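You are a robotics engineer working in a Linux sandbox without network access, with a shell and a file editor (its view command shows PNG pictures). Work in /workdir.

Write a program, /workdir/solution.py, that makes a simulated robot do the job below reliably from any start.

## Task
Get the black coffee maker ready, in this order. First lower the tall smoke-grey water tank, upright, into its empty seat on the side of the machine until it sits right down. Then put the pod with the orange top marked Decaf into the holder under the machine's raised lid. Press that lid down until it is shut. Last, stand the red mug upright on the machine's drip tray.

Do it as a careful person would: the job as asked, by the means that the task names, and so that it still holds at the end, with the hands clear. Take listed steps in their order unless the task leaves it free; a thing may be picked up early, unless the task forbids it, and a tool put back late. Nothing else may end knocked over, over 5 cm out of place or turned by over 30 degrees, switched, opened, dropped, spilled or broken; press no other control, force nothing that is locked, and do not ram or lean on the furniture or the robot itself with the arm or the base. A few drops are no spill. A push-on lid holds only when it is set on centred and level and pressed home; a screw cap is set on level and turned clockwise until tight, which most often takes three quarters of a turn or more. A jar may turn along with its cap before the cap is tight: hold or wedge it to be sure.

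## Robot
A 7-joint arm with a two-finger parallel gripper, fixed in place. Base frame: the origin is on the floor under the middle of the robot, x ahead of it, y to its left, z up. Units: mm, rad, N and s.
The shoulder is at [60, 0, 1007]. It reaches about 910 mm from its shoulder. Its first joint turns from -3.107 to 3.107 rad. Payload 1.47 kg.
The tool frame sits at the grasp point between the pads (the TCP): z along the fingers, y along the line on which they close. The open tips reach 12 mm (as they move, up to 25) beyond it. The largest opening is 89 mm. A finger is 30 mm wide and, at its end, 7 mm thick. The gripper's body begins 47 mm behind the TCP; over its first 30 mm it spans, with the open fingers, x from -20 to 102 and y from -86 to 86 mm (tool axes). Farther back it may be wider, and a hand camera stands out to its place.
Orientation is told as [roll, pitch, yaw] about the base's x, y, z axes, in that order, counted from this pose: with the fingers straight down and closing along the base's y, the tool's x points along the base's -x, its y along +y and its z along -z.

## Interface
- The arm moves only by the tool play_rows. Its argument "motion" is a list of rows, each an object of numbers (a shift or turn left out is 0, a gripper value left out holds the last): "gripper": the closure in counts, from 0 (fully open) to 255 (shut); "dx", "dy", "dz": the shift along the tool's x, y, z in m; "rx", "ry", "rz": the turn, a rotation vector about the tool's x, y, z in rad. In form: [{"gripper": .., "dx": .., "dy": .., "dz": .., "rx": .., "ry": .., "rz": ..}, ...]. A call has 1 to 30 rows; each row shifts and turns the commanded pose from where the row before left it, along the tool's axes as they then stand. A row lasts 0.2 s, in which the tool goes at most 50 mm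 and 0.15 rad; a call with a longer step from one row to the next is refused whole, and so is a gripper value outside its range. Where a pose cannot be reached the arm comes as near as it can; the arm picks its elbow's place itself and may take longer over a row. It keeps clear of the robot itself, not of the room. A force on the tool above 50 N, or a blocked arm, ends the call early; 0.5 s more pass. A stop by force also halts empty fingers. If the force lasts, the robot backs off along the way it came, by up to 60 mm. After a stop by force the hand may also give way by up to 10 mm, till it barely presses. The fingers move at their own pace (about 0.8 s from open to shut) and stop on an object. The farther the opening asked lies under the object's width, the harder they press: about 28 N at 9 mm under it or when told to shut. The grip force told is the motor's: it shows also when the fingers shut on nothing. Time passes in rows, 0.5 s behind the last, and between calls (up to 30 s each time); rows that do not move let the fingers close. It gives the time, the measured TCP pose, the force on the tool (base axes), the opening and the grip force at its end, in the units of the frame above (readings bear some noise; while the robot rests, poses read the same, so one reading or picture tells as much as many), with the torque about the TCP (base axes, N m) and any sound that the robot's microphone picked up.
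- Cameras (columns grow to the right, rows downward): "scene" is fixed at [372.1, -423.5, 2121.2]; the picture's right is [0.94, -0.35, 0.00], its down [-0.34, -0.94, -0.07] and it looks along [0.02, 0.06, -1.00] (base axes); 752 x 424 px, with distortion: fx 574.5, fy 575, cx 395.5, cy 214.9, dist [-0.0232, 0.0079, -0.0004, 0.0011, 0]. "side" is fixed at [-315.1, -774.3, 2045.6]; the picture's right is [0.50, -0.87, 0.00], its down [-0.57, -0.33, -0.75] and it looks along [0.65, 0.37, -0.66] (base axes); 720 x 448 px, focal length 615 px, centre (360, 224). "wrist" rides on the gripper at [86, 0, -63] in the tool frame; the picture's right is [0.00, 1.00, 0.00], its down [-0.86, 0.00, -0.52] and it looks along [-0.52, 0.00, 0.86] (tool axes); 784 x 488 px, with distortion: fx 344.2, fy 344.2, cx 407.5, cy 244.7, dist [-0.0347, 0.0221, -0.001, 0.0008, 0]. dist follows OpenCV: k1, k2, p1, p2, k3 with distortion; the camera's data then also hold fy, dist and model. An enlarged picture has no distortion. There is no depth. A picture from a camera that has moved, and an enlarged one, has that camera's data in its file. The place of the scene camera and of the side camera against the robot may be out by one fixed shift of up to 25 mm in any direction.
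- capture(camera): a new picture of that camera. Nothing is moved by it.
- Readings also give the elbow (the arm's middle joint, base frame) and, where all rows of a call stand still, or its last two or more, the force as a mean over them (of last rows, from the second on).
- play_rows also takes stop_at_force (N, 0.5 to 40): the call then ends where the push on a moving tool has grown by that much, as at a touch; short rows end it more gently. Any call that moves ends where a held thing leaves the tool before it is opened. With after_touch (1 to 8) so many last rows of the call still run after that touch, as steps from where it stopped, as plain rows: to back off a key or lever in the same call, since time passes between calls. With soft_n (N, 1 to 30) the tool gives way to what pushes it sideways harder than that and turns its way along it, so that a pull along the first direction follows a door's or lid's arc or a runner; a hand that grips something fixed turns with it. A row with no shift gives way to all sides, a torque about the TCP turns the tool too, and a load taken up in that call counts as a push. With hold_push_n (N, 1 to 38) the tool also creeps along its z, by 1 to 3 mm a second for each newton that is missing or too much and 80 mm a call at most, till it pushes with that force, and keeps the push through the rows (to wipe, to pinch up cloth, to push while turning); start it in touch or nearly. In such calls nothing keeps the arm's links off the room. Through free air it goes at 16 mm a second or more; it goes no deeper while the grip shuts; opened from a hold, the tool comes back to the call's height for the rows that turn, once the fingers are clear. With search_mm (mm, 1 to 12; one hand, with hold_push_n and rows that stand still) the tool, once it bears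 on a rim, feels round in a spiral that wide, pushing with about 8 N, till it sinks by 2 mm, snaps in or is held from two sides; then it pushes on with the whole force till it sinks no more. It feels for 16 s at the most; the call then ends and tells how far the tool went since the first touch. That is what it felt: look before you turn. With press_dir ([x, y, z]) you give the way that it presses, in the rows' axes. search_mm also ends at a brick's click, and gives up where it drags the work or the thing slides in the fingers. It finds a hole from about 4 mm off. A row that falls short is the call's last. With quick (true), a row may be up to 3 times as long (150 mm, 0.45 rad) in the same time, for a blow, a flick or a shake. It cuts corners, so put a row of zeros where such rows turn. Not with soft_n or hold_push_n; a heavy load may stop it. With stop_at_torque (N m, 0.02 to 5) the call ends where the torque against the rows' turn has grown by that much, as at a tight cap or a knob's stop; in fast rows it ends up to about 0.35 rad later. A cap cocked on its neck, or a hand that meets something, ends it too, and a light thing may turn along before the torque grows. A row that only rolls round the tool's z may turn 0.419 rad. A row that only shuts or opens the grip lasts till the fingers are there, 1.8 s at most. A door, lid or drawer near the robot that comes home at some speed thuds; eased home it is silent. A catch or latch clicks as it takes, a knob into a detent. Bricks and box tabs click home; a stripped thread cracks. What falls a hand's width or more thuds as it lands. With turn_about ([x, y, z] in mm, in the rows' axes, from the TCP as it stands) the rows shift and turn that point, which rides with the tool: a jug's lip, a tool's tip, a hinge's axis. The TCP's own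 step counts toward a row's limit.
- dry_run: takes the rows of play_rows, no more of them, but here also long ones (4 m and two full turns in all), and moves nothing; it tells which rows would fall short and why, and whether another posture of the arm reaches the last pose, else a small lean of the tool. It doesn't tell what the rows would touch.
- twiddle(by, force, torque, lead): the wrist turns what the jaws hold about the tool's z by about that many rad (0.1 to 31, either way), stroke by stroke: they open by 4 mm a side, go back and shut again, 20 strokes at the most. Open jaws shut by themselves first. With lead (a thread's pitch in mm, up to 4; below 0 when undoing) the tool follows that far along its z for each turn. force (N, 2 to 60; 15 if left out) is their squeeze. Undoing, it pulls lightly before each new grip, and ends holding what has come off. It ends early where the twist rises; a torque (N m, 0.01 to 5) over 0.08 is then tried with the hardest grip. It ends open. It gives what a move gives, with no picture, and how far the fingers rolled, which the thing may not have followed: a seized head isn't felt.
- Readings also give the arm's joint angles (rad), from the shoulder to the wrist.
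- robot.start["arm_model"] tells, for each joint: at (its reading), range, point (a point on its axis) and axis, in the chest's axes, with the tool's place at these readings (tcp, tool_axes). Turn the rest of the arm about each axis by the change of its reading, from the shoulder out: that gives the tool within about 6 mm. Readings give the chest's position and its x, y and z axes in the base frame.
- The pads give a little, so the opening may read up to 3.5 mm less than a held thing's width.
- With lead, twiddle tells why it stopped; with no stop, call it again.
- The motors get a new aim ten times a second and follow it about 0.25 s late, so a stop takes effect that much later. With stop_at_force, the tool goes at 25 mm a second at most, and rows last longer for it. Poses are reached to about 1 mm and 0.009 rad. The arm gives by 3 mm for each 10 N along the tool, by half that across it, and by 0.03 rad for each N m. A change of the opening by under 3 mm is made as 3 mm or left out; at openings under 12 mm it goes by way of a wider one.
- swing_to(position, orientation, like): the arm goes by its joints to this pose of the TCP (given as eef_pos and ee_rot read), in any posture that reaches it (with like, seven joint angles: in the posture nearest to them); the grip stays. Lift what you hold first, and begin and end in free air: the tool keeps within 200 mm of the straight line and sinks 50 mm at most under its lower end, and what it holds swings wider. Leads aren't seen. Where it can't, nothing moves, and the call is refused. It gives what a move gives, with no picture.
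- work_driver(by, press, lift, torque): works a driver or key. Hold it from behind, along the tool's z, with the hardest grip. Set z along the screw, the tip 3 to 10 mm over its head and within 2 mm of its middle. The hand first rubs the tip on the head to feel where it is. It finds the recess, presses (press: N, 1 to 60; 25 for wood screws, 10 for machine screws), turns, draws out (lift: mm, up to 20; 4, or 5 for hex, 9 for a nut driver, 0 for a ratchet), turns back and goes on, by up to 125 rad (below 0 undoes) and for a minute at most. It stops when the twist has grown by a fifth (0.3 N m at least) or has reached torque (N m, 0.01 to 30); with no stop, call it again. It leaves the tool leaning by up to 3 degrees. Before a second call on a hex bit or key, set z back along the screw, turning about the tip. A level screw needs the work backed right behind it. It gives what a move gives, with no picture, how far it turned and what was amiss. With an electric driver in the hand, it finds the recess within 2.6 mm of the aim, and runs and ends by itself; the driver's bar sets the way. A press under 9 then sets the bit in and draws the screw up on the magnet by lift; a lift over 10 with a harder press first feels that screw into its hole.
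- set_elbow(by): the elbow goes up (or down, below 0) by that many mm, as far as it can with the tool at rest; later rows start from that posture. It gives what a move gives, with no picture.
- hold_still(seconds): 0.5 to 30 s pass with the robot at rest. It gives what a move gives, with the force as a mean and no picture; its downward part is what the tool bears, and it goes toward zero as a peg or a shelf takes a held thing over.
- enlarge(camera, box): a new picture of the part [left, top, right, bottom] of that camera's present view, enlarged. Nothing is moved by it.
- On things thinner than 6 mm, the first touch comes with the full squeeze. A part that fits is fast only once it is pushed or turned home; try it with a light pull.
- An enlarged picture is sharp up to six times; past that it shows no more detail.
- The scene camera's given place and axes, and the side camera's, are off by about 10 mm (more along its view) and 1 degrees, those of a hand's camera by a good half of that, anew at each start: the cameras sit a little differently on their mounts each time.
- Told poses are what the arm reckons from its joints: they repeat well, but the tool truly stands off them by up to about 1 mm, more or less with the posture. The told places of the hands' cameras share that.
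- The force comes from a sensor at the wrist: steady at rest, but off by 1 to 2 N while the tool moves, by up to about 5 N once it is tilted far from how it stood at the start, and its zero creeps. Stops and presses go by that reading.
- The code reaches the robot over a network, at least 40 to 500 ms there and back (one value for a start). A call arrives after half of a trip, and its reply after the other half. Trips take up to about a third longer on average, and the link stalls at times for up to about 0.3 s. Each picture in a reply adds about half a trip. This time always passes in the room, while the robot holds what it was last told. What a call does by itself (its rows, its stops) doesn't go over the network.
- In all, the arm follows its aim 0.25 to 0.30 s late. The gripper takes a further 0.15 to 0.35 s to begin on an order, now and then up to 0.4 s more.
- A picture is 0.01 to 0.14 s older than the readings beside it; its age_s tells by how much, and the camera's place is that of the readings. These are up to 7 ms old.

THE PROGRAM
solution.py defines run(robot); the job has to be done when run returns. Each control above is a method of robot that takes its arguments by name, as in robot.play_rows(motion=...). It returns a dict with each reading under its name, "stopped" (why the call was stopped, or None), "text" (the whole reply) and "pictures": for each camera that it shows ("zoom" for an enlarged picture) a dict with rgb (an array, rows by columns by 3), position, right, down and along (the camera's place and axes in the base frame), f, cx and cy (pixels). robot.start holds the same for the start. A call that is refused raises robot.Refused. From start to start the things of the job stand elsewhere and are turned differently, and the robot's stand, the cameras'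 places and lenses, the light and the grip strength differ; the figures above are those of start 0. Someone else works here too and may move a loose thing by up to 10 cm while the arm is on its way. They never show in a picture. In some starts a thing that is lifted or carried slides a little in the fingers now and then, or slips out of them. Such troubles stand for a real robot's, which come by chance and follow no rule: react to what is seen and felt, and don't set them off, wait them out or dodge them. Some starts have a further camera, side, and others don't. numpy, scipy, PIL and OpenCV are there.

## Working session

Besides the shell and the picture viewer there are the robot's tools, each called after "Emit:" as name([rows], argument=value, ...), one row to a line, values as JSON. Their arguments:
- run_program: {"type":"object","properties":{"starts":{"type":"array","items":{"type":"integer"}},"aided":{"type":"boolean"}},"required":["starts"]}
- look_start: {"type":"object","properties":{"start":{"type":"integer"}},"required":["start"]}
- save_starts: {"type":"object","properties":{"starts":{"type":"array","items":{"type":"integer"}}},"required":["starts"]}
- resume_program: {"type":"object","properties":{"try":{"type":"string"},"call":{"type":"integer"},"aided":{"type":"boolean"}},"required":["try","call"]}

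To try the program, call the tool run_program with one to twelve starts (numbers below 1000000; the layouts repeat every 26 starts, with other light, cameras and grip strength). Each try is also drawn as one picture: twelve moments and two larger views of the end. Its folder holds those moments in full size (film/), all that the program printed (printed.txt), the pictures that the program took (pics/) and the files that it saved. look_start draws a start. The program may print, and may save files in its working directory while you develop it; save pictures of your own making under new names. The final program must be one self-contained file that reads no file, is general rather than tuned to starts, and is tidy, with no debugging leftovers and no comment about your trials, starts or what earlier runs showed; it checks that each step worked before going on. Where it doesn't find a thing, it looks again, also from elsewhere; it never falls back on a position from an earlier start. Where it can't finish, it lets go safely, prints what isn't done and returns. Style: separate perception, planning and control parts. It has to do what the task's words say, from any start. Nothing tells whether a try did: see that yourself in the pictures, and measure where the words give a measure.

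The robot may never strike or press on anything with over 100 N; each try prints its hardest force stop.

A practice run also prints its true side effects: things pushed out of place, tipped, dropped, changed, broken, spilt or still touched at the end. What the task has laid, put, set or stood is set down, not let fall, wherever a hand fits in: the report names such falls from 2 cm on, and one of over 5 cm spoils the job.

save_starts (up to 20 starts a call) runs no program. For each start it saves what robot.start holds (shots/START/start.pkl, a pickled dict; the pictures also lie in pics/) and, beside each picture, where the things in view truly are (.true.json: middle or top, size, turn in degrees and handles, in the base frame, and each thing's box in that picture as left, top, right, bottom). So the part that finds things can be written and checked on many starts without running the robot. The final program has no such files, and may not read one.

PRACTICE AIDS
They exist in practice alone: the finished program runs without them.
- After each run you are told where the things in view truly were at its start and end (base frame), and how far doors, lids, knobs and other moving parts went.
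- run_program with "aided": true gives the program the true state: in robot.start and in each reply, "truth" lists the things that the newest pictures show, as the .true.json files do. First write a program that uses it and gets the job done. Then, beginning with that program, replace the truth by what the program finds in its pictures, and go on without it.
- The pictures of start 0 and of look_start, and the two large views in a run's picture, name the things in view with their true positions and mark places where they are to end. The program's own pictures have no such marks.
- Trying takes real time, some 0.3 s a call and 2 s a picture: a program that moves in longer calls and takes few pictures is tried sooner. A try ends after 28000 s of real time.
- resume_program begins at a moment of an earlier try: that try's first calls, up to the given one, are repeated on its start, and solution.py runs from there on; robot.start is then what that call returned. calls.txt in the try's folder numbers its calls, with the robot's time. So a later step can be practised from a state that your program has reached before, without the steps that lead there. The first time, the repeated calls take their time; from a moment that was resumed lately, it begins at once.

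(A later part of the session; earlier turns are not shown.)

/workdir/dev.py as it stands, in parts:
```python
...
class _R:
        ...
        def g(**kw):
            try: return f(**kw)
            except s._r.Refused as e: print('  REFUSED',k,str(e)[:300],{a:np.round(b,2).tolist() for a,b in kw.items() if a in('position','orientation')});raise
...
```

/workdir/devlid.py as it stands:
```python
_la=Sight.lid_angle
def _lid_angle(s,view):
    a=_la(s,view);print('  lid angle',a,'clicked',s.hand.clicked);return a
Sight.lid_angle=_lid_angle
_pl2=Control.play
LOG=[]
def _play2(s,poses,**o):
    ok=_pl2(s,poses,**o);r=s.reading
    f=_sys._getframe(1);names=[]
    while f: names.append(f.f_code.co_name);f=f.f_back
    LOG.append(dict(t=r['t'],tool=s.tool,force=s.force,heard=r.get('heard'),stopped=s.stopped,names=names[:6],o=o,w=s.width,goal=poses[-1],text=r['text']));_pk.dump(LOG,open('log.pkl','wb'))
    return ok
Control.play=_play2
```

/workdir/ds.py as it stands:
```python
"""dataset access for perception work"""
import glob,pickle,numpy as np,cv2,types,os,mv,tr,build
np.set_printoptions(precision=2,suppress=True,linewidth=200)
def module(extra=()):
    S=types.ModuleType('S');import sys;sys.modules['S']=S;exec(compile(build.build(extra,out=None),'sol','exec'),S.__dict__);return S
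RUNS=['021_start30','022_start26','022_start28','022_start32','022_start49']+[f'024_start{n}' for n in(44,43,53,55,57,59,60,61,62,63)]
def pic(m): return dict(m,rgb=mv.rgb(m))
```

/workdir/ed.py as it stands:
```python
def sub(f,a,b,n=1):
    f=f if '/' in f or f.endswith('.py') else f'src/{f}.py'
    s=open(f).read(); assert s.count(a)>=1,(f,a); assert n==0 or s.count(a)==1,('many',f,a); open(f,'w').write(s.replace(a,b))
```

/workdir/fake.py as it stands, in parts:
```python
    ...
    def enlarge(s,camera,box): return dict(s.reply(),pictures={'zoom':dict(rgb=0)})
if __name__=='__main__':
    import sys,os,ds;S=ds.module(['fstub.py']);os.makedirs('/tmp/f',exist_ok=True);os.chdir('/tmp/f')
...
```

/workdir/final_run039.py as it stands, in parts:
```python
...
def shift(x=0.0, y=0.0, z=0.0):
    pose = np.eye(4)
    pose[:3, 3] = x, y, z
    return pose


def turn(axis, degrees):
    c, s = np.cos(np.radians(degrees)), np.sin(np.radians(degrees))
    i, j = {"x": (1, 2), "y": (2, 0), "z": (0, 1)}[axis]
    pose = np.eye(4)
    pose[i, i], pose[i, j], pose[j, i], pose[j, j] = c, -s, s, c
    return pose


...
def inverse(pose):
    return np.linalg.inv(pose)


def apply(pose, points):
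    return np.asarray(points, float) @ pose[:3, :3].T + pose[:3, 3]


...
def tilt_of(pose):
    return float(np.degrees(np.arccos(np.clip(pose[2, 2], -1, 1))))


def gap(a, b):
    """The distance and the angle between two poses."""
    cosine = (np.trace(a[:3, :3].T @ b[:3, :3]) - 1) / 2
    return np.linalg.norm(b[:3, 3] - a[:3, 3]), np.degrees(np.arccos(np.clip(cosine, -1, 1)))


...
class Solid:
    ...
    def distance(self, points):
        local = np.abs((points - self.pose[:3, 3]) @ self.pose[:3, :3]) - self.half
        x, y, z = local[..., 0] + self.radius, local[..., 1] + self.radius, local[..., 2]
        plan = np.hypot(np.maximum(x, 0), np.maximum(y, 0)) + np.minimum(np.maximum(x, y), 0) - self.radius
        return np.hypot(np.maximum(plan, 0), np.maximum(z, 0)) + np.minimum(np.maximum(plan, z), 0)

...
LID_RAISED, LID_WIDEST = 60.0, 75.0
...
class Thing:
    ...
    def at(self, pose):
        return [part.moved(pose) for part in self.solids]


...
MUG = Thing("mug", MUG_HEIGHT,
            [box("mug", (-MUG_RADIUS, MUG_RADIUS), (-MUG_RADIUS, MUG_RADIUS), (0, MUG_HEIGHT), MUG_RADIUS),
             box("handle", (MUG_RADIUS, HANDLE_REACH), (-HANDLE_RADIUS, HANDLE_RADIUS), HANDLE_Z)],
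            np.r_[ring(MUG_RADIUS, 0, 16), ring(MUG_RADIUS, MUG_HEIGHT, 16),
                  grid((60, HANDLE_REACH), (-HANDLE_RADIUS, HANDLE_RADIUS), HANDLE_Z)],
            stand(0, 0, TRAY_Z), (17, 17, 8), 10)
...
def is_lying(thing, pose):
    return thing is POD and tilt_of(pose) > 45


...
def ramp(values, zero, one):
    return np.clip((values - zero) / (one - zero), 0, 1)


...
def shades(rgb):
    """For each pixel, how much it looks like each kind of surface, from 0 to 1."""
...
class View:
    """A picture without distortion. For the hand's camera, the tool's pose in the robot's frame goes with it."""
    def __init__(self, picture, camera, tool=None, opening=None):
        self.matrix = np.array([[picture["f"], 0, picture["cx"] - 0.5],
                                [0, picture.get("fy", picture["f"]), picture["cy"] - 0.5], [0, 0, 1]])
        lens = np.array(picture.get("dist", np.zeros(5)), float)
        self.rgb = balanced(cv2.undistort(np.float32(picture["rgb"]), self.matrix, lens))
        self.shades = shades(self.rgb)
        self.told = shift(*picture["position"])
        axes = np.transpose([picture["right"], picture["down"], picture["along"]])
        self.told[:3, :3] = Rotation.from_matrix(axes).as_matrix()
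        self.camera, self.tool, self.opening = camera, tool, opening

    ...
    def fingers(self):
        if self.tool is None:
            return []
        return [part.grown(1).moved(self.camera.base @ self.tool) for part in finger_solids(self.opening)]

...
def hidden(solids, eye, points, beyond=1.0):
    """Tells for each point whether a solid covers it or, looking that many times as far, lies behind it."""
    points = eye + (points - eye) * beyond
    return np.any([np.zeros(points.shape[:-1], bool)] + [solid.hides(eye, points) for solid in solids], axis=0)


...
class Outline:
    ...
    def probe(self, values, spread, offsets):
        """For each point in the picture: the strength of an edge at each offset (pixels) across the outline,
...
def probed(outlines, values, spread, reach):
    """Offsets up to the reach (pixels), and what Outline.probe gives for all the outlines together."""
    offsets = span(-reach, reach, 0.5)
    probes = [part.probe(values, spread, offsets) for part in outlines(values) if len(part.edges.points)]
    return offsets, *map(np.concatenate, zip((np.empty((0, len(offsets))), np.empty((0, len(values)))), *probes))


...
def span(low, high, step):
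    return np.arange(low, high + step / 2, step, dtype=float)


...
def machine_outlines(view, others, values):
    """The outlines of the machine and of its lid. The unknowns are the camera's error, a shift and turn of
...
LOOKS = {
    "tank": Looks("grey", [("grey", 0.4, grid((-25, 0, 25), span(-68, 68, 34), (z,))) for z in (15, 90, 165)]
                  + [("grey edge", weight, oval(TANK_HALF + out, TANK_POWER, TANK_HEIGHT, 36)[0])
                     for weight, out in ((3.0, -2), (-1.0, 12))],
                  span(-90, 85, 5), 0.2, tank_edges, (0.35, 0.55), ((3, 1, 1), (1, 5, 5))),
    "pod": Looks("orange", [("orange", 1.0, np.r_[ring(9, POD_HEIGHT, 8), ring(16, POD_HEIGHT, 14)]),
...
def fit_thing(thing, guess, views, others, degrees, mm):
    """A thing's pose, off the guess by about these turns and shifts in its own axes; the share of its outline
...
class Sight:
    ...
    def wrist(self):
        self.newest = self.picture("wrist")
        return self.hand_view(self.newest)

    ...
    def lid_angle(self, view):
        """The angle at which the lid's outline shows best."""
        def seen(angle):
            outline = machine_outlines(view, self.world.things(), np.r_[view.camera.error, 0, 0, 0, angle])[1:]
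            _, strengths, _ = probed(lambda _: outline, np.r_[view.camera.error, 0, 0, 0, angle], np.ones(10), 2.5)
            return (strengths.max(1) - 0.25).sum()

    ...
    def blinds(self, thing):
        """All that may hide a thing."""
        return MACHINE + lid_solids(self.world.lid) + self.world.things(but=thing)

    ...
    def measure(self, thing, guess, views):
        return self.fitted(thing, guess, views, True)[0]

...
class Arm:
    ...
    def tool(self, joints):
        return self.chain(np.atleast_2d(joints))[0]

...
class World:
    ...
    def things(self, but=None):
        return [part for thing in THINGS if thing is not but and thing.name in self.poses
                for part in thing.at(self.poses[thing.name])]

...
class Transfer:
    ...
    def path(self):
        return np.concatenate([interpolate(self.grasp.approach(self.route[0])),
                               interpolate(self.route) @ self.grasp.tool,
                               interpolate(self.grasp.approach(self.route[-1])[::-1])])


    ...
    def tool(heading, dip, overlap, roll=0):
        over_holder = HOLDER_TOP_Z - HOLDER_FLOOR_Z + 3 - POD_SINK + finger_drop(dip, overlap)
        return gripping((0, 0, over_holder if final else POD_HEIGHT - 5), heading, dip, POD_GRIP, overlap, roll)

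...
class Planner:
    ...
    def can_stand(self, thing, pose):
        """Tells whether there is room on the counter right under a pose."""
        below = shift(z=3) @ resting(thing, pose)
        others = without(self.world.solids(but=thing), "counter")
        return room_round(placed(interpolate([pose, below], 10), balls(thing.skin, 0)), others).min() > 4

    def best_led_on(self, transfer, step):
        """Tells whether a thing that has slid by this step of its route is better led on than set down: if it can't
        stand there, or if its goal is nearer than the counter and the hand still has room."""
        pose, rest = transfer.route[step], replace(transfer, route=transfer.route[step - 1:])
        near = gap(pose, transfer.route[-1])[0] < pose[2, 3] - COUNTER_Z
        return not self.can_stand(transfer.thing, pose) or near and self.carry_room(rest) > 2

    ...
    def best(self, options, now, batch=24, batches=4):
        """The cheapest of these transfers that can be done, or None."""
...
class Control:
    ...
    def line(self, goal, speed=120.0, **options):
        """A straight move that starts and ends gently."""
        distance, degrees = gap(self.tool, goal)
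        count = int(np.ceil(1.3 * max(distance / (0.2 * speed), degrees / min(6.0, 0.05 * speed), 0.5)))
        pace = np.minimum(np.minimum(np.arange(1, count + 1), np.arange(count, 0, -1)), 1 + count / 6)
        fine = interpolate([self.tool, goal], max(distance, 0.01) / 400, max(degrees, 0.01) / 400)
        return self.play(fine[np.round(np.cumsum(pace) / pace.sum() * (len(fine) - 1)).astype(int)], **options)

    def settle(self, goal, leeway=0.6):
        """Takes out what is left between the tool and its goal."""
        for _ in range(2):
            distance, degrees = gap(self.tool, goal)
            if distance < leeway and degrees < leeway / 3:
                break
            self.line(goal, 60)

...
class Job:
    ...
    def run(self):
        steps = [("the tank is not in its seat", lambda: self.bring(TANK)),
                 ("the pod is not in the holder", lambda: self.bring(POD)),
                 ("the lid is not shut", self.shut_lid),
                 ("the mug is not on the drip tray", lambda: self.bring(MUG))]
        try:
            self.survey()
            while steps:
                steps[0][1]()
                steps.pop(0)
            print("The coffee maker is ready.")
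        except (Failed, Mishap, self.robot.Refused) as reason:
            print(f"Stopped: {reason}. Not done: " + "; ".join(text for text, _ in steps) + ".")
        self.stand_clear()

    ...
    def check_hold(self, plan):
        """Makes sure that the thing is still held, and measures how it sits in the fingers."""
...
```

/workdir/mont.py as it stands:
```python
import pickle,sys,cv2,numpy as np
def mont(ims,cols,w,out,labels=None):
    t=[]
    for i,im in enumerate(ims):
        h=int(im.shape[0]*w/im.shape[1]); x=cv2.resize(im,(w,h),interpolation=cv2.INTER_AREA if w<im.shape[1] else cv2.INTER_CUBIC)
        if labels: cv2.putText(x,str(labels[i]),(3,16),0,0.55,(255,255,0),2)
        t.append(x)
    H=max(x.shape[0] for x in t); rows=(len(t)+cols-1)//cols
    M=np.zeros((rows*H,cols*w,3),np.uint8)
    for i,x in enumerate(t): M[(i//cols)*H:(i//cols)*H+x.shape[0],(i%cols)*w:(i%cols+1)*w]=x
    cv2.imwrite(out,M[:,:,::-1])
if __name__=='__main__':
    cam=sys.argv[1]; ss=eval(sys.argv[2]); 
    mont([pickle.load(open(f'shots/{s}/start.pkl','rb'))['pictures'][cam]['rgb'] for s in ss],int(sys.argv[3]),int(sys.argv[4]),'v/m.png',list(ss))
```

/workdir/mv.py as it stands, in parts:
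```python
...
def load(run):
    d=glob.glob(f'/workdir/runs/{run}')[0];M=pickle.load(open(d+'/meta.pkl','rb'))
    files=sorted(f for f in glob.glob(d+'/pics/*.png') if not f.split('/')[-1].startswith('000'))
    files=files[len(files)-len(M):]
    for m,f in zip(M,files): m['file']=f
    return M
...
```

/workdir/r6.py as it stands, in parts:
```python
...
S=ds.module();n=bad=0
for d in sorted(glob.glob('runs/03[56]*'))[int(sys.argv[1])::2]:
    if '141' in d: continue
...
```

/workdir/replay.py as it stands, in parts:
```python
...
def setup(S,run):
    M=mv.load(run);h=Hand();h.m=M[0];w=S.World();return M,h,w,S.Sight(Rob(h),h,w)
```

```bash
cd /workdir && export OMP_NUM_THREADS=1; cat > r11.py <<'EOF'
import ds,mv,numpy as np,replay,sys,cv2,json,pickle
np.set_printoptions(precision=1,suppress=True,linewidth=200)
S=ds.module()
M,h,w,s=replay.setup(S,'041_start167')
k=[i for i,m in enumerate(M) if m['tag']=='shut_lid'][0];m=M[k]
def told(p):
    T=S.shift(*p['position']);T[:3,:3]=np.transpose([p['right'],p['down'],p['along']]);return T
mount=S.inverse(m['tool'])@told(m)
w.poses=dict(m['W']);s.cameras['wrist'].base=m['base'];s.cameras['wrist'].error=m['err']
def curve(v):
    out=[]
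    for a in S.span(0,20,1.25):
        vals=np.r_[v.camera.error,0,0,0,a]
        o=S.machine_outlines(v,w.things(),vals)[1:]
        _,st,_=S.probed(lambda _:o,vals,np.ones(10),2.5);out.append((st.max(1)-0.25).sum())
    return np.array(out)
if __name__=='__main__':
  for f in ['040_start167/pics/153','040_start167/pics/179','040_start167/pics/203',m['file'][14:-10]]:
    p=json.load(open(f'runs/{f}_wrist.json'));p['rgb']=cv2.imread(f'runs/{f}_wrist.png')[:,:,::-1]
    v=S.View(p,s.cameras['wrist'],told(p)@S.inverse(mount),0)
    print(f,s.lid_angle(v),curve(v))
  L=pickle.load(open('runs/041_start167/log.pkl','rb'))
  for l in L:
    if 'shut_lid' in l['names'] and 'go' not in l['names']: print(l['t'],l['tool'][:3,3],l['force'],l['heard'],l['stopped'])
EOF
python3 r11.py; sed -n 100,113p runs/040_start167/calls.txt | awk '{printf "%s:%s:%s ", $1,$2,substr($4,1,4)}'
```

```text
040_start167/pics/153 1.25 [ -2.4  -1.8  -2.   -5.   -7.8  -9.5 -10.2 -10.6 -10.6 -10.3 -10.4 -10.6 -10.2 -10.2 -10.2  -9.2  -9.5]
040_start167/pics/179 0.0 [ 3.   1.1  0.5 -1.8 -3.7 -4.1 -5.3 -5.6 -6.1 -5.5 -5.  -5.5 -6.  -6.  -6.4 -6.5 -3.9]
040_start167/pics/203 0.0 [ -0.9  -1.3  -1.1  -3.6  -8.2 -10.  -10.7 -11.2 -11.  -11.  -10.7 -10.7 -11.1 -10.5 -10.3  -9.   -8.8]
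041_start167/pics/195 1.25 [ -2.4  -1.5  -2.5  -4.5  -8.2 -10.  -10.5 -11.  -10.5 -10.4 -10.8 -11.1 -11.1 -10.3 -10.4  -9.6  -9.7]
205.8 [ -13.5   26.6 1344.5] [-0.4 -0.2  0.2] None None
213.6 [ -13.6  -57.  1237.3] [-0.4  0.1  0.3] None None
214.6 [ -13.7  -57.2 1235.7] [0.4 0.5 2.4] None None
215.6 [ -13.8  -57.3 1235.5] [-1.3 -0.9  5.8] None None
216.6 [ -13.9  -57.4 1235.4] [-1.2 -0.4  7.8] None None
217.7 [ -13.7  -57.6 1235.2] [-1.4 -0.1 11.3] None None
218.7 [ -13.8  -57.7 1235. ] [-0.7  0.9 14.5] None None
219.7 [ -13.9  -57.8 1234.7] [-0.4  1.7 18. ] None None
220.7 [ -14.   -57.8 1234.5] [-0.2  2.1 20. ] None None
221.7 [ -14.1  -58.  1234.3] [-0.2  2.4 22.7] None None
222.7 [ -14.3  -58.1 1234.1] [ 0.2  3.2 25.8] None None
223.7 [ -14.4  -58.2 1233.8] [ 0.6  4.  28.9] None None
224.7 [ -14.5  -58.3 1233.6] [ 1.3  4.7 32.4] None None
225.7 [ -14.6  -58.4 1233.4] [ 1.5  5.1 35.4] None None
226.7 [ -14.7  -58.6 1233.2] [ 1.4  5.3 38.1] None None
227.7 [ -14.5  -58.8 1230.4] [-0.2  5.1 38.6] click None
229.1 [ -14.1  -62.7 1231.9] [-1.   3.   6.1] None None
231.7 [ -34.3 -144.9 1292.7] [-0.3  0.2 -0.3] None None
100:146.2:capt 101:147.5:play 102:148.5:play 103:150.5:play 104:152.3:play 105:152.4:capt 106:155.8:play 107:157.7:play 108:158.6:play 109:159.3:play 110:161.7:play 111:168.4:play 112:169.6:play 113:170.6:play 
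```

```bash
cd /workdir && export OMP_NUM_THREADS=1; cat > r12.py <<'EOF'
import ds,mv,numpy as np,replay,sys,glob,os,dataclasses
np.set_printoptions(precision=0,suppress=True,linewidth=200)
S=ds.module();A=S.span(0,75,1.25)
def curve(v,w,shade,bias):
    out=[]
    for a in A:
        vals=np.r_[v.camera.error,0,0,0,a]
        o=[dataclasses.replace(S.machine_outlines(v,w.things(),vals)[1],shade=shade)]
        _,st,_=S.probed(lambda _:o,vals,np.ones(10),2.5);out.append(st.max(1))
    return [np.array([(x-b).sum() for x in out]) for b in bias]
for d in sorted(glob.glob('runs/03[56]*')+glob.glob('runs/041*'))[int(sys.argv[1])::2]:
    M,h,w,s=replay.setup(S,os.path.basename(d))
    ks=[i for i,m in enumerate(M) if m['tag']=='shut_lid']
    if not ks: continue
    row=[]
    for k,true in((ks[0],0),(ks[0]-1,62)):
        m=M[k];h.m=m;h.base=m['base'];w.poses=dict(m['W']);s.cameras['wrist'].base=m['base'];s.cameras['wrist'].error=m['err'];v=s.wrist()
        val=v.rgb.max(2);v.shades['dark']=S.ramp(S.cv2.GaussianBlur(val,(0,0),.7),125,85)
        near=np.abs(A-true)<6
        row.append(' '.join(f'{c[near].max():.0f}/{c[~near].max():.0f}' for sh in('black','dark') for c in curve(v,w,sh,(.25,.1))))
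    print(d[-3:],' | '.join(row),flush=True)
EOF
(timeout 570 python3 r12.py 0 > o0.txt 2>&1 & timeout 570 python3 r12.py 1 > o1.txt 2>&1; wait; sort o0.txt o1.txt)
```

```text
121 4/0 15/11 11/0 22/11 | 31/13 49/29 29/11 48/27
122 12/5 20/14 20/16 29/24 | 40/14 58/30 31/10 50/26
123 5/-1 14/9 12/0 22/10 | 15/4 32/19 12/3 31/19
124 3/0 11/8 7/1 15/9 | 8/-0 27/15 22/3 40/14
125 11/0 21/9 15/2 24/12 | 14/6 29/22 8/10 27/26
126 6/1 15/10 13/7 23/17 | 25/2 40/17 17/4 32/15
127 13/0 22/10 14/5 24/14 | 16/3 31/18 6/2 22/17
128 11/4 20/14 14/9 23/19 | 31/8 50/24 26/2 45/18
129 10/6 18/14 13/9 21/18 | 40/14 58/30 35/10 54/26
130 10/-0 19/10 14/3 23/12 | 15/2 31/19 8/4 24/21
131 13/4 23/17 15/-2 25/10 | 14/6 29/23 11/7 27/25
132 11/3 20/13 15/8 24/17 | 29/8 48/25 27/6 46/22
133 10/1 20/10 14/6 24/16 | 26/6 45/22 19/3 38/19
134 6/2 14/11 14/2 22/11 | 22/7 41/23 33/1 51/17
135 9/1 19/11 14/9 23/18 | 23/2 38/18 18/3 33/17
136 8/1 17/10 15/4 24/14 | 20/4 39/23 24/4 43/23
137 4/-0 14/11 10/-0 19/12 | 15/1 31/15 7/-1 23/13
138 9/2 19/11 16/2 26/12 | 25/8 44/24 14/7 33/24
139 7/-0 17/12 12/-4 22/7 | 25/9 44/25 24/7 42/23
140 11/2 21/13 17/8 27/18 | 26/5 43/23 17/4 34/23
142 6/3 14/11 5/4 13/11 | 25/7 44/23 29/3 48/19
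143 10/2 19/11 14/7 24/17 | 29/4 48/20 23/4 42/18
144 2/0 12/13 4/-1 13/9 | 17/-1 32/16 12/-1 27/16
164 9/-0 18/9 15/1 24/10 | 17/3 32/18 11/4 27/20
165 11/0 24/13 3/-2 16/8 | 11/3 27/19 7/4 22/17
167 -1/-2 8/7 10/2 20/11 | 16/3 32/18 15/0 34/16
```

```bash
cd /workdir && export OMP_NUM_THREADS=1; cat > x.py <<'EOF'
from ed import sub
sub('c_percept','''    def lid_angle(self, view):
        """The angle at which the lid's outline shows best."""
''','''    def lid_angle(self, view, latched):
        """The angle at which the lid's outline shows best. A latched lid is taken for shut unless it clearly shows
        at another angle."""
''')
sub('c_percept','''        return max(span(0, LID_WIDEST, 1.25), key=seen)
''','''        best = max(span(0, LID_WIDEST, 1.25), key=seen)
        return 0.0 if latched and (best < 6 or seen(best) < seen(0) + 8) else best
''')
sub('f_job','''        hand = self.hand
        for reach in (98, 118, 98):''','''        hand, latched = self.hand, False
        for reach in (98, 118, 98):''')
sub('f_job','''            for tool in out:
                hand.line(tool, 70)
            self.world.lid = self.sight.lid_angle(self.sight.wrist())
            if hand.clicked and self.world.lid < 6:
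                self.world.lid = 0.0
                return
''','''            latched |= hand.clicked
            hand.settle(out[0], 4.0)
            hand.line(out[1], 70)
            self.world.lid = self.sight.lid_angle(self.sight.wrist(), latched)
            if latched and self.world.lid == 0:
                return
''')
EOF
PYTHONPATH=$PYTHONPATH:/workdir python3 x.py; grep -n "lid_angle" *.py | grep -v "^solution\|^final\|^r1\|^x.py"; sed -i 's/def _lid_angle(s,view):/def _lid_angle(s,view,l):/; s/_la(s,view)/_la(s,view,l)/' devlid.py
cat > pv.py <<'EOF'
import glob,cv2,json,sys,numpy as np
from mont import mont
def listing(run):
    caps=[l.split() for l in open(f'runs/{run}/calls.txt') if 'capture' in l]
    fs=sorted(f for f in glob.glob(f'runs/{run}/pics/*.png') if '/000_' not in f)
    return [(int(c[0]),float(c[1]),f) for c,f in zip(caps,fs)]
if __name__=='__main__':
    L=listing(sys.argv[1])
    if len(sys.argv)==2: print(' '.join(f'{c}:{t:.0f}{"S" if "scene" in f else ""}' for c,t,f in L))
    else:
        a,b=eval(sys.argv[2]);L=[x for x in L if a<=x[0]<=b and 'wrist' in x[2]]
        mont([cv2.imread(f)[:,:,::-1].copy() for c,t,f in L],int(sys.argv[3]),int(sys.argv[4]),'v/m.png',[f'{c} t{t:.0f}' for c,t,f in L])
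EOF
python3 pv.py 040_start164; python3 pv.py 040_start165; python3 pv.py 040_start164 "110,150" 5 290
```

```text
devlid.py:1:_la=Sight.lid_angle
devlid.py:2:def _lid_angle(s,view):
devlid.py:4:Sight.lid_angle=_lid_angle
fstub.py:19:    def lid_angle(s,v): return s.robot.lid
p9.py:16:        if m['tag']=='shut_lid': print(run,'lid',T['lid'],si.lid_angle(si.wrist()))
sol_dev.py:1311:            self.world.lid = self.sight.lid_angle(self.sight.wrist())
stub.py:38:    def lid_angle(s,v): return s.T['lid']
1:0S 2:1S 6:14 9:19 15:28 20:38 21:40S 24:47 26:50 30:54 34:59 37:63 39:65 41:68 43:72 46:75 50:82 55:90 56:90S 64:107 66:109 70:114 74:118 77:122 79:126 81:131 83:137 88:143 93:151 111:187 112:188S 114:190S 117:198 120:204 122:206 126:211 130:216 133:220 135:226 138:229 140:232 150:255 153:260 162:274 169:291 170:292S 172:295S 180:307 186:318 188:321 192:325 196:330 199:334 201:336 203:338 205:345 210:350 215:358
1:0S 2:1S 5:9 8:14 13:21 16:26 17:27S 22:36 24:38 26:41 29:45 32:48 36:52 38:55 40:59 42:61 47:68 52:76 53:76S 71:115 73:117 77:121 81:125 84:128 86:131 93:145S 94:146S 100:154 103:161 107:164 111:169 114:172 117:178 123:184 127:189 128:190S 131:199 133:201 136:205 140:208 143:212 146:221 149:226 151:232 154:236 159:243 182:283 183:284S 184:285S 187:292 190:298 192:300 196:304 200:309 203:312 205:317 207:319 209:321 219:341 222:345 225:349 228:353 229:356S 230:356S 233:361 236:369 238:371 242:375 246:381 250:385 257:399S 258:399S 261:406 266:417 268:419 272:424 276:430 279:433 281:439 284:442 286:448 291:454 296:461
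```

View /workdir/v/m.png

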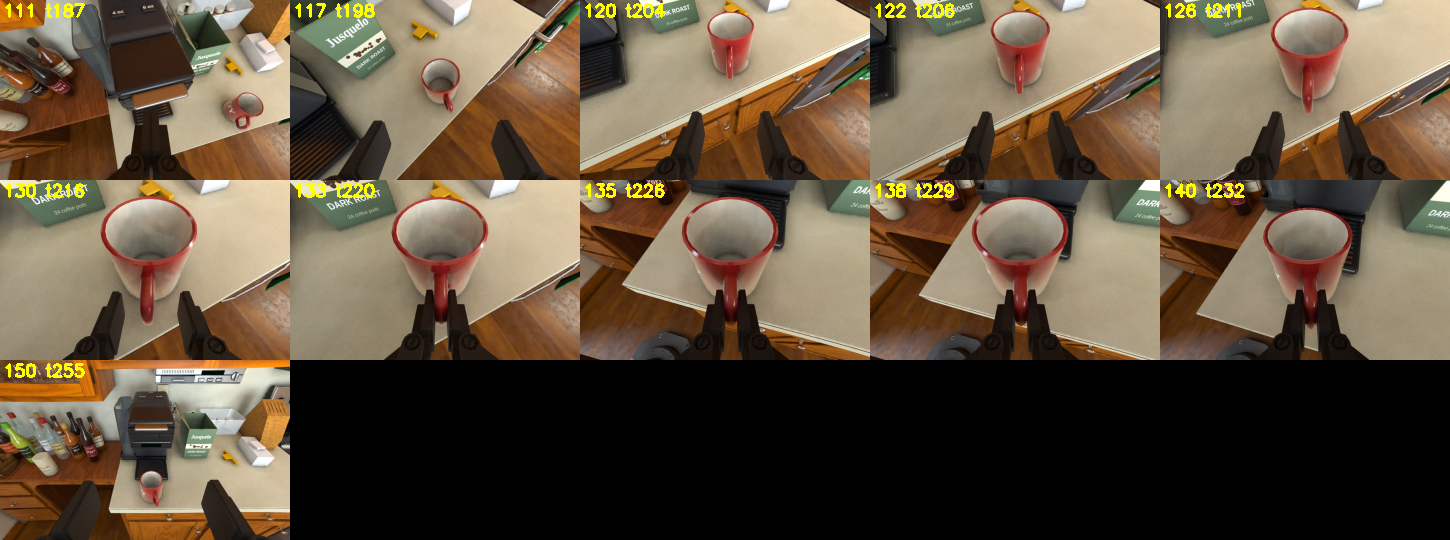

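```bash
cd /workdir && python3 pv.py 040_start165 "200,255" 5 290; sed -n 200,218p runs/040_start165/calls.txt | awk '{printf "%s:%s:%s ", $1,$2,substr($4,1,4)}'; sed -i 's/def lid_angle(s,v)/def lid_angle(s,v,l)/' fstub.py; cat > probe.py <<'EOF'
def run(robot):
    s=robot.start
    print({k:s.get(k) for k in('t','eef_pos','ee_rot','force','gripper_width','stopped','heard')})
EOF
```

```text
200:308.6:capt 201:310.9:play 202:312.0:play 203:312.3:capt 204:317.1:play 205:317.3:capt 206:318.7:play 207:319.0:capt 208:321.1:play 209:321.3:capt 210:323.2:play 211:324.1:play 212:325.5:play 213:327.2:play 214:329.5:play 215:332.2:play 216:335.0:play 217:337.1:play 218:340.4:play 
```

View /workdir/v/m.png

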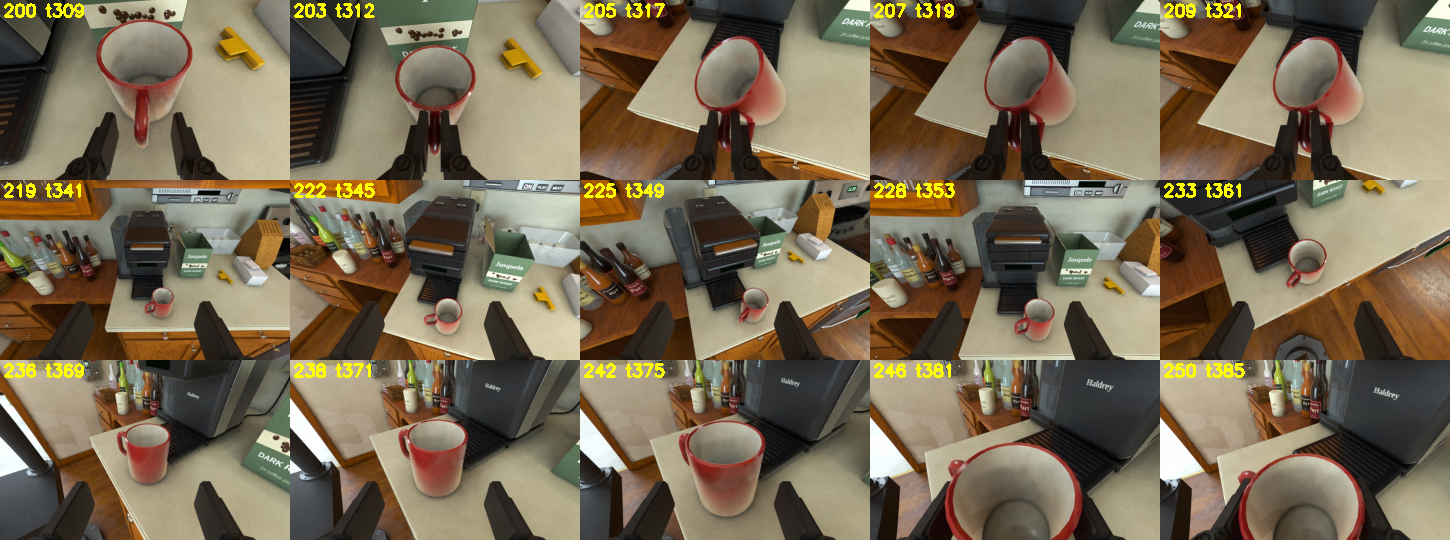

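```bash
cd /workdir && export OMP_NUM_THREADS=1
cat > r13.py <<'EOF'
import ds,mv,numpy as np,replay,sys,glob,os,collections
np.set_printoptions(precision=0,suppress=True,linewidth=200)
S=ds.module();low=collections.defaultdict(list);n=collections.Counter()
for d in sorted(glob.glob('runs/03[0256]*')+glob.glob('runs/041*'))[int(sys.argv[1])::2]:
    M,h,w,s=replay.setup(S,os.path.basename(d))
    for i,m in enumerate(M):
        if m['tag']!='in_hand': continue
        h.m=m;h.base=m['base'];w.poses=dict(m['W']);w.lid=m['lid'];s.cameras['wrist'].base=m['base'];s.cameras['wrist'].error=m['err']
        if M[i-1]['tag']!='in_hand':
            t0=m['base']@M[i-1]['tool'];thing=min((t for t in S.THINGS if t.name in w.poses),key=lambda t:t.at(w.poses[t.name])[0].distance(t0[:3,3]));g=S.inverse(w.poses[thing.name])@t0;k=0
        k+=1
        if thing is not S.MUG or m['w']<1.2: continue
        guess=h.tool@S.inverse(g);v=s.wrist();bl=s.blinds(thing);top=thing.skin[thing.skin[:,2]==thing.height]
        if S.hidden(bl,v.eye,S.apply(guess,top)).mean()>0.2: n['hidden']+=1;continue
        deg,mm=np.array(S.LOOKS[thing.name].play)
        fits=[(S.fit_thing(thing,guess,[v],bl,deg*a,mm*b),f) for a,b,f in[(.1,.2,1.1),(.1,1,1.06),(1,1,1)]]
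        (p,sh,c),_=max(fits,key=lambda e:e[0][2]*e[1]);n['seen']+=1
        low['handle' if m['w']<20 else 'body'].append((round(sh,2),c,d[-3:],i,k,round(guess[1,3])))
        if sh>=.3 and c>=40: g=S.inverse(p)@h.tool
print(n)
for k,v in low.items(): print(k,len(v),sorted(v)[:6],'min count',min(x[1] for x in v))
EOF
(timeout 570 python3 r13.py 0 > o0.txt 2>&1 & timeout 570 python3 r13.py 1 > o1.txt 2>&1; wait; cat o0.txt o1.txt)
```

```text
Counter({'seen': 122, 'hidden': 16})
handle 57 [(0.8, 255, '167', 63, 1, -135), (0.8, 287, '112', 47, 2, -134), (0.81, 253, '106', 54, 2, -133), (0.81, 256, '104', 38, 1, -105), (0.82, 258, '106', 55, 3, -126), (0.82, 260, '104', 40, 3, -125)] min count 243
body 65 [(0.9, 216, '106', 42, 1, 15), (0.91, 427, '127', 58, 1, -138), (0.92, 219, '106', 44, 3, -136), (0.92, 428, '127', 59, 2, -125), (0.92, 431, '125', 39, 3, -125), (0.93, 435, '125', 37, 1, -134)] min count 216
Counter({'seen': 96, 'hidden': 27})
body 57 [(0.9, 332, '142', 46, 5, -11), (0.91, 385, '122', 39, 1, -19), (0.91, 390, '142', 43, 2, -135), (0.93, 390, '144', 46, 4, -11), (0.93, 391, '122', 43, 5, -12), (0.93, 392, '122', 40, 2, -134)] min count 222
handle 39 [(0.79, 284, '113', 38, 2, -135), (0.8, 269, '130', 42, 1, -74), (0.8, 285, '113', 37, 1, 2), (0.8, 286, '113', 39, 3, -125), (0.82, 272, '124', 39, 3, -125), (0.83, 246, '134', 38, 2, -136)] min count 246
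```

```bash
cd /workdir && export OMP_NUM_THREADS=1; cat > r14.py <<'EOF'
import ds,mv,numpy as np,replay,sys,cv2,json,pv
np.set_printoptions(precision=1,suppress=True,linewidth=200)
S=ds.module()
def told(p):
    T=S.shift(*p['position']);T[:3,:3]=np.transpose([p['right'],p['down'],p['along']]);return T
for st,first,calls in((165,200,(203,205,207)),(164,130,(133,135,138,140))):
    M,h,w,s=replay.setup(S,f'041_start{st}');m=[x for x in M if x['tag']=='shut_lid'][0];mount=S.inverse(m['tool'])@told(m)
    w.poses=dict(m['W']);w.lid=0;s.cameras['wrist'].base=m['base'];s.cameras['wrist'].error=m['err']
    F={c:f for c,t,f in pv.listing(f'040_start{st}')}
    def view(c,wd):
        p=json.load(open(F[c][:-3]+'json'));p['rgb']=cv2.imread(F[c])[:,:,::-1];t=told(p)@S.inverse(mount)
        return S.View(p,s.cameras['wrist'],t,wd),m['base']@t
    v,t=view(first,50);P=s.measure(S.MUG,w.poses['mug'],[v]);g=S.inverse(P)@t;print(st,'mug',P[:3,3],'grip',g[:3,3])
    for c in calls:
        v,t=view(c,11);guess=t@S.inverse(g);bl=s.blinds(S.MUG);deg,mm=np.array(S.LOOKS['mug'].play)
        fits=[(S.fit_thing(S.MUG,guess,[v],bl,deg*a,mm*b),f) for a,b,f in[(.1,.2,1.1),(.1,1,1.06),(1,1,1)]]
        (p,sh,n),_=max(fits,key=lambda e:e[0][2]*e[1]);print(' ',c,guess[:3,3],round(sh,2),n,np.array(S.gap(p,guess)))
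        best=[]
        for a in (10,20,30,40):
            gs=t@S.turn('y',-a)@S.inverse(g);p,sh,n=S.fit_thing(S.MUG,gs,[v],bl,deg,mm);best.append((a,round(sh,2),round(S.tilt_of(p)),round(S.apply(p,S.MUG.skin)[:,2].min())))
        print('    ',best)
EOF
python3 r14.py
```

```text
165 mug [231.4   1.8 915. ] grip [73.3 -1.8 68.9]
  203 [231.3   1.5 942.4] 0.08 32 [4.3 2.4]
     [(10, 0.69, 2, 912), (20, 0.67, 2, 911), (30, 0.35, 16, 904), (40, 0.2, 30, 878)]
  205 [   1.7 -137.3  941.9] 0.06 23 [2.2 0.9]
     [(10, 0.18, 6, 925), (20, 0.1, 18, 906), (30, 0.1, 31, 895), (40, 0.07, 38, 881)]
  207 [   0.3 -127.8  942.2] 0.05 19 [1.4 1.1]
     [(10, 0.19, 6, 925), (20, 0.08, 18, 907), (30, 0.1, 30, 894), (40, 0.09, 38, 882)]
164 mug [ 306.4 -110.1  915. ] grip [76.7 -1.9 68. ]
  133 [ 306.  -110.2  925.3] 0.82 302 [1.3 0.5]
     [(10, 0.5, 1, 923), (20, 0.18, 17, 896), (30, 0.18, 26, 883), (40, 0.15, 47, 865)]
  135 [  -0.  -135.1  923.8] 0.84 310 [1.3 0. ]
     [(10, 0.84, 0, 922), (20, 0.18, 17, 894), (30, 0.19, 29, 880), (40, 0.13, 44, 861)]
  138 [  -1.5 -125.7  943.5] 0.84 310 [1.3 0. ]
     [(10, 0.84, 0, 942), (20, 0.18, 17, 915), (30, 0.2, 28, 900), (40, 0.14, 45, 881)]
  140 [  0.  -94.4 945. ] 0.83 283 [12.6  7.1]
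     [(10, 0.83, 7, 931), (20, 0.23, 17, 918), (30, 0.24, 29, 901), (40, 0.12, 46, 884)]
```

```bash
cd /workdir && export OMP_NUM_THREADS=1; sed -i "s/if thing is not S.MUG or m\['w'\]<1.2: continue/if thing is S.MUG or m['w']<1.2 or thing is S.POD and m['w']<39: continue/; s/low\['handle' if m\['w'\]<20 else 'body'\]/low[thing.name]/; s/03\[0256\]\*/03[56]*/; s/sorted(v)\[:6\]/sorted(v)[:4]/" r13.py; (timeout 570 python3 r13.py 0 > o0.txt 2>&1 & timeout 570 python3 r13.py 1 > o1.txt 2>&1; wait; cat o0.txt o1.txt)
```

```text
Counter({'seen': 139, 'hidden': 26})
tank 91 [(0.67, 182, '167', 22, 3, -30), (0.71, 178, '125', 13, 3, -27), (0.74, 181, '139', 14, 4, 157), (0.74, 200, '141', 23, 3, -27)] min count 174
pod 48 [(0.67, 68, '127', 35, 3, -105), (0.69, 70, '127', 25, 3, -104), (0.72, 71, '164', 25, 3, -104), (0.78, 67, '167', 40, 3, -106)] min count 64
Counter({'seen': 123, 'hidden': 24})
tank 82 [(0.44, 104, '122', 16, 6, 158), (0.58, 156, '126', 13, 3, -28), (0.67, 190, '144', 14, 4, 158), (0.71, 171, '132', 13, 3, -28)] min count 104
pod 41 [(0.74, 74, '138', 25, 3, -104), (0.77, 75, '165', 25, 3, -105), (0.83, 85, '130', 25, 3, -106), (0.85, 85, '144', 31, 3, -105)] min count 70
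```

```bash
cd /workdir && export OMP_NUM_THREADS=1; cat > x.py <<'EOF'
from ed import sub
sub('c_percept','''        """The pose of a held thing, or None if it isn't seen. It is taken to have slid, or to lean too, only where
        that fits the picture clearly better."""''','''        """The pose of a held thing: the guess if it is hidden, None if it doesn't show there. It is taken to have
        slid, or to lean too, only where that fits the picture clearly better."""''')
sub('c_percept','''mean() > 0.2:
            return None
''','''mean() > 0.2:
            return guess
''')
sub('f_job','''        """Makes sure that the thing is still held, and measures how it sits in the fingers."""''',
'''        """Makes sure that the thing is still held, and measures how it sits in the fingers. False if it doesn't
        show where it should."""''')
sub('f_job','''            plan.grasp = replace(plan.grasp, tool=inverse(pose) @ self.hand.tool)

''','''            plan.grasp = replace(plan.grasp, tool=inverse(pose) @ self.hand.tool)
        return pose is not None

''')
sub('f_job','''            self.check_hold(plan)
            if not arrived:
                hand.line(before @ plan.grasp.tool, 40)
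''','''            astray = not self.check_hold(plan) and not is_lying(plan.thing, plan.route[0])
            if not arrived:
                hand.line(before @ plan.grasp.tool, 40, stop_at_force=15)
''')
sub('f_job','''            if (slid > plan.thing.most_slide or leant > 5) and not self.planner.best_led_on(plan, step):
''','''            if (astray and self.planner.can_stand(plan.thing, pose) or
                    (slid > plan.thing.most_slide or leant > 5) and not self.planner.best_led_on(plan, step)):
''')
EOF
PYTHONPATH=$PYTHONPATH:/workdir python3 x.py; awk 'length>120' src/*.py; python3 pv.py 040_start165 "84,150" 5 280; sed -n '86,92p;104,128p' runs/040_start165/calls.txt | awk '{printf "%s:%s:%s ", $1,$2,substr($4,1,1)}'
```

```text
86:130.6:c 87:132.7:p 88:134.4:p 89:136.2:p 90:137.6:p 91:141.1:p 92:144.5:p 104:162.2:p 105:163.2:p 106:164.2:p 107:164.4:c 108:166.9:p 109:167.9:p 110:168.8:p 111:169.1:c 112:171.1:p 113:172.1:p 114:172.3:c 115:173.7:p 116:177.7:p 117:177.9:c 118:179.6:p 119:180.5:p 120:181.5:p 121:182.5:p 122:184.0:p 123:184.2:c 124:185.9:p 125:187.4:p 126:188.8:p 127:189.1:c 128:189.5:c 
```

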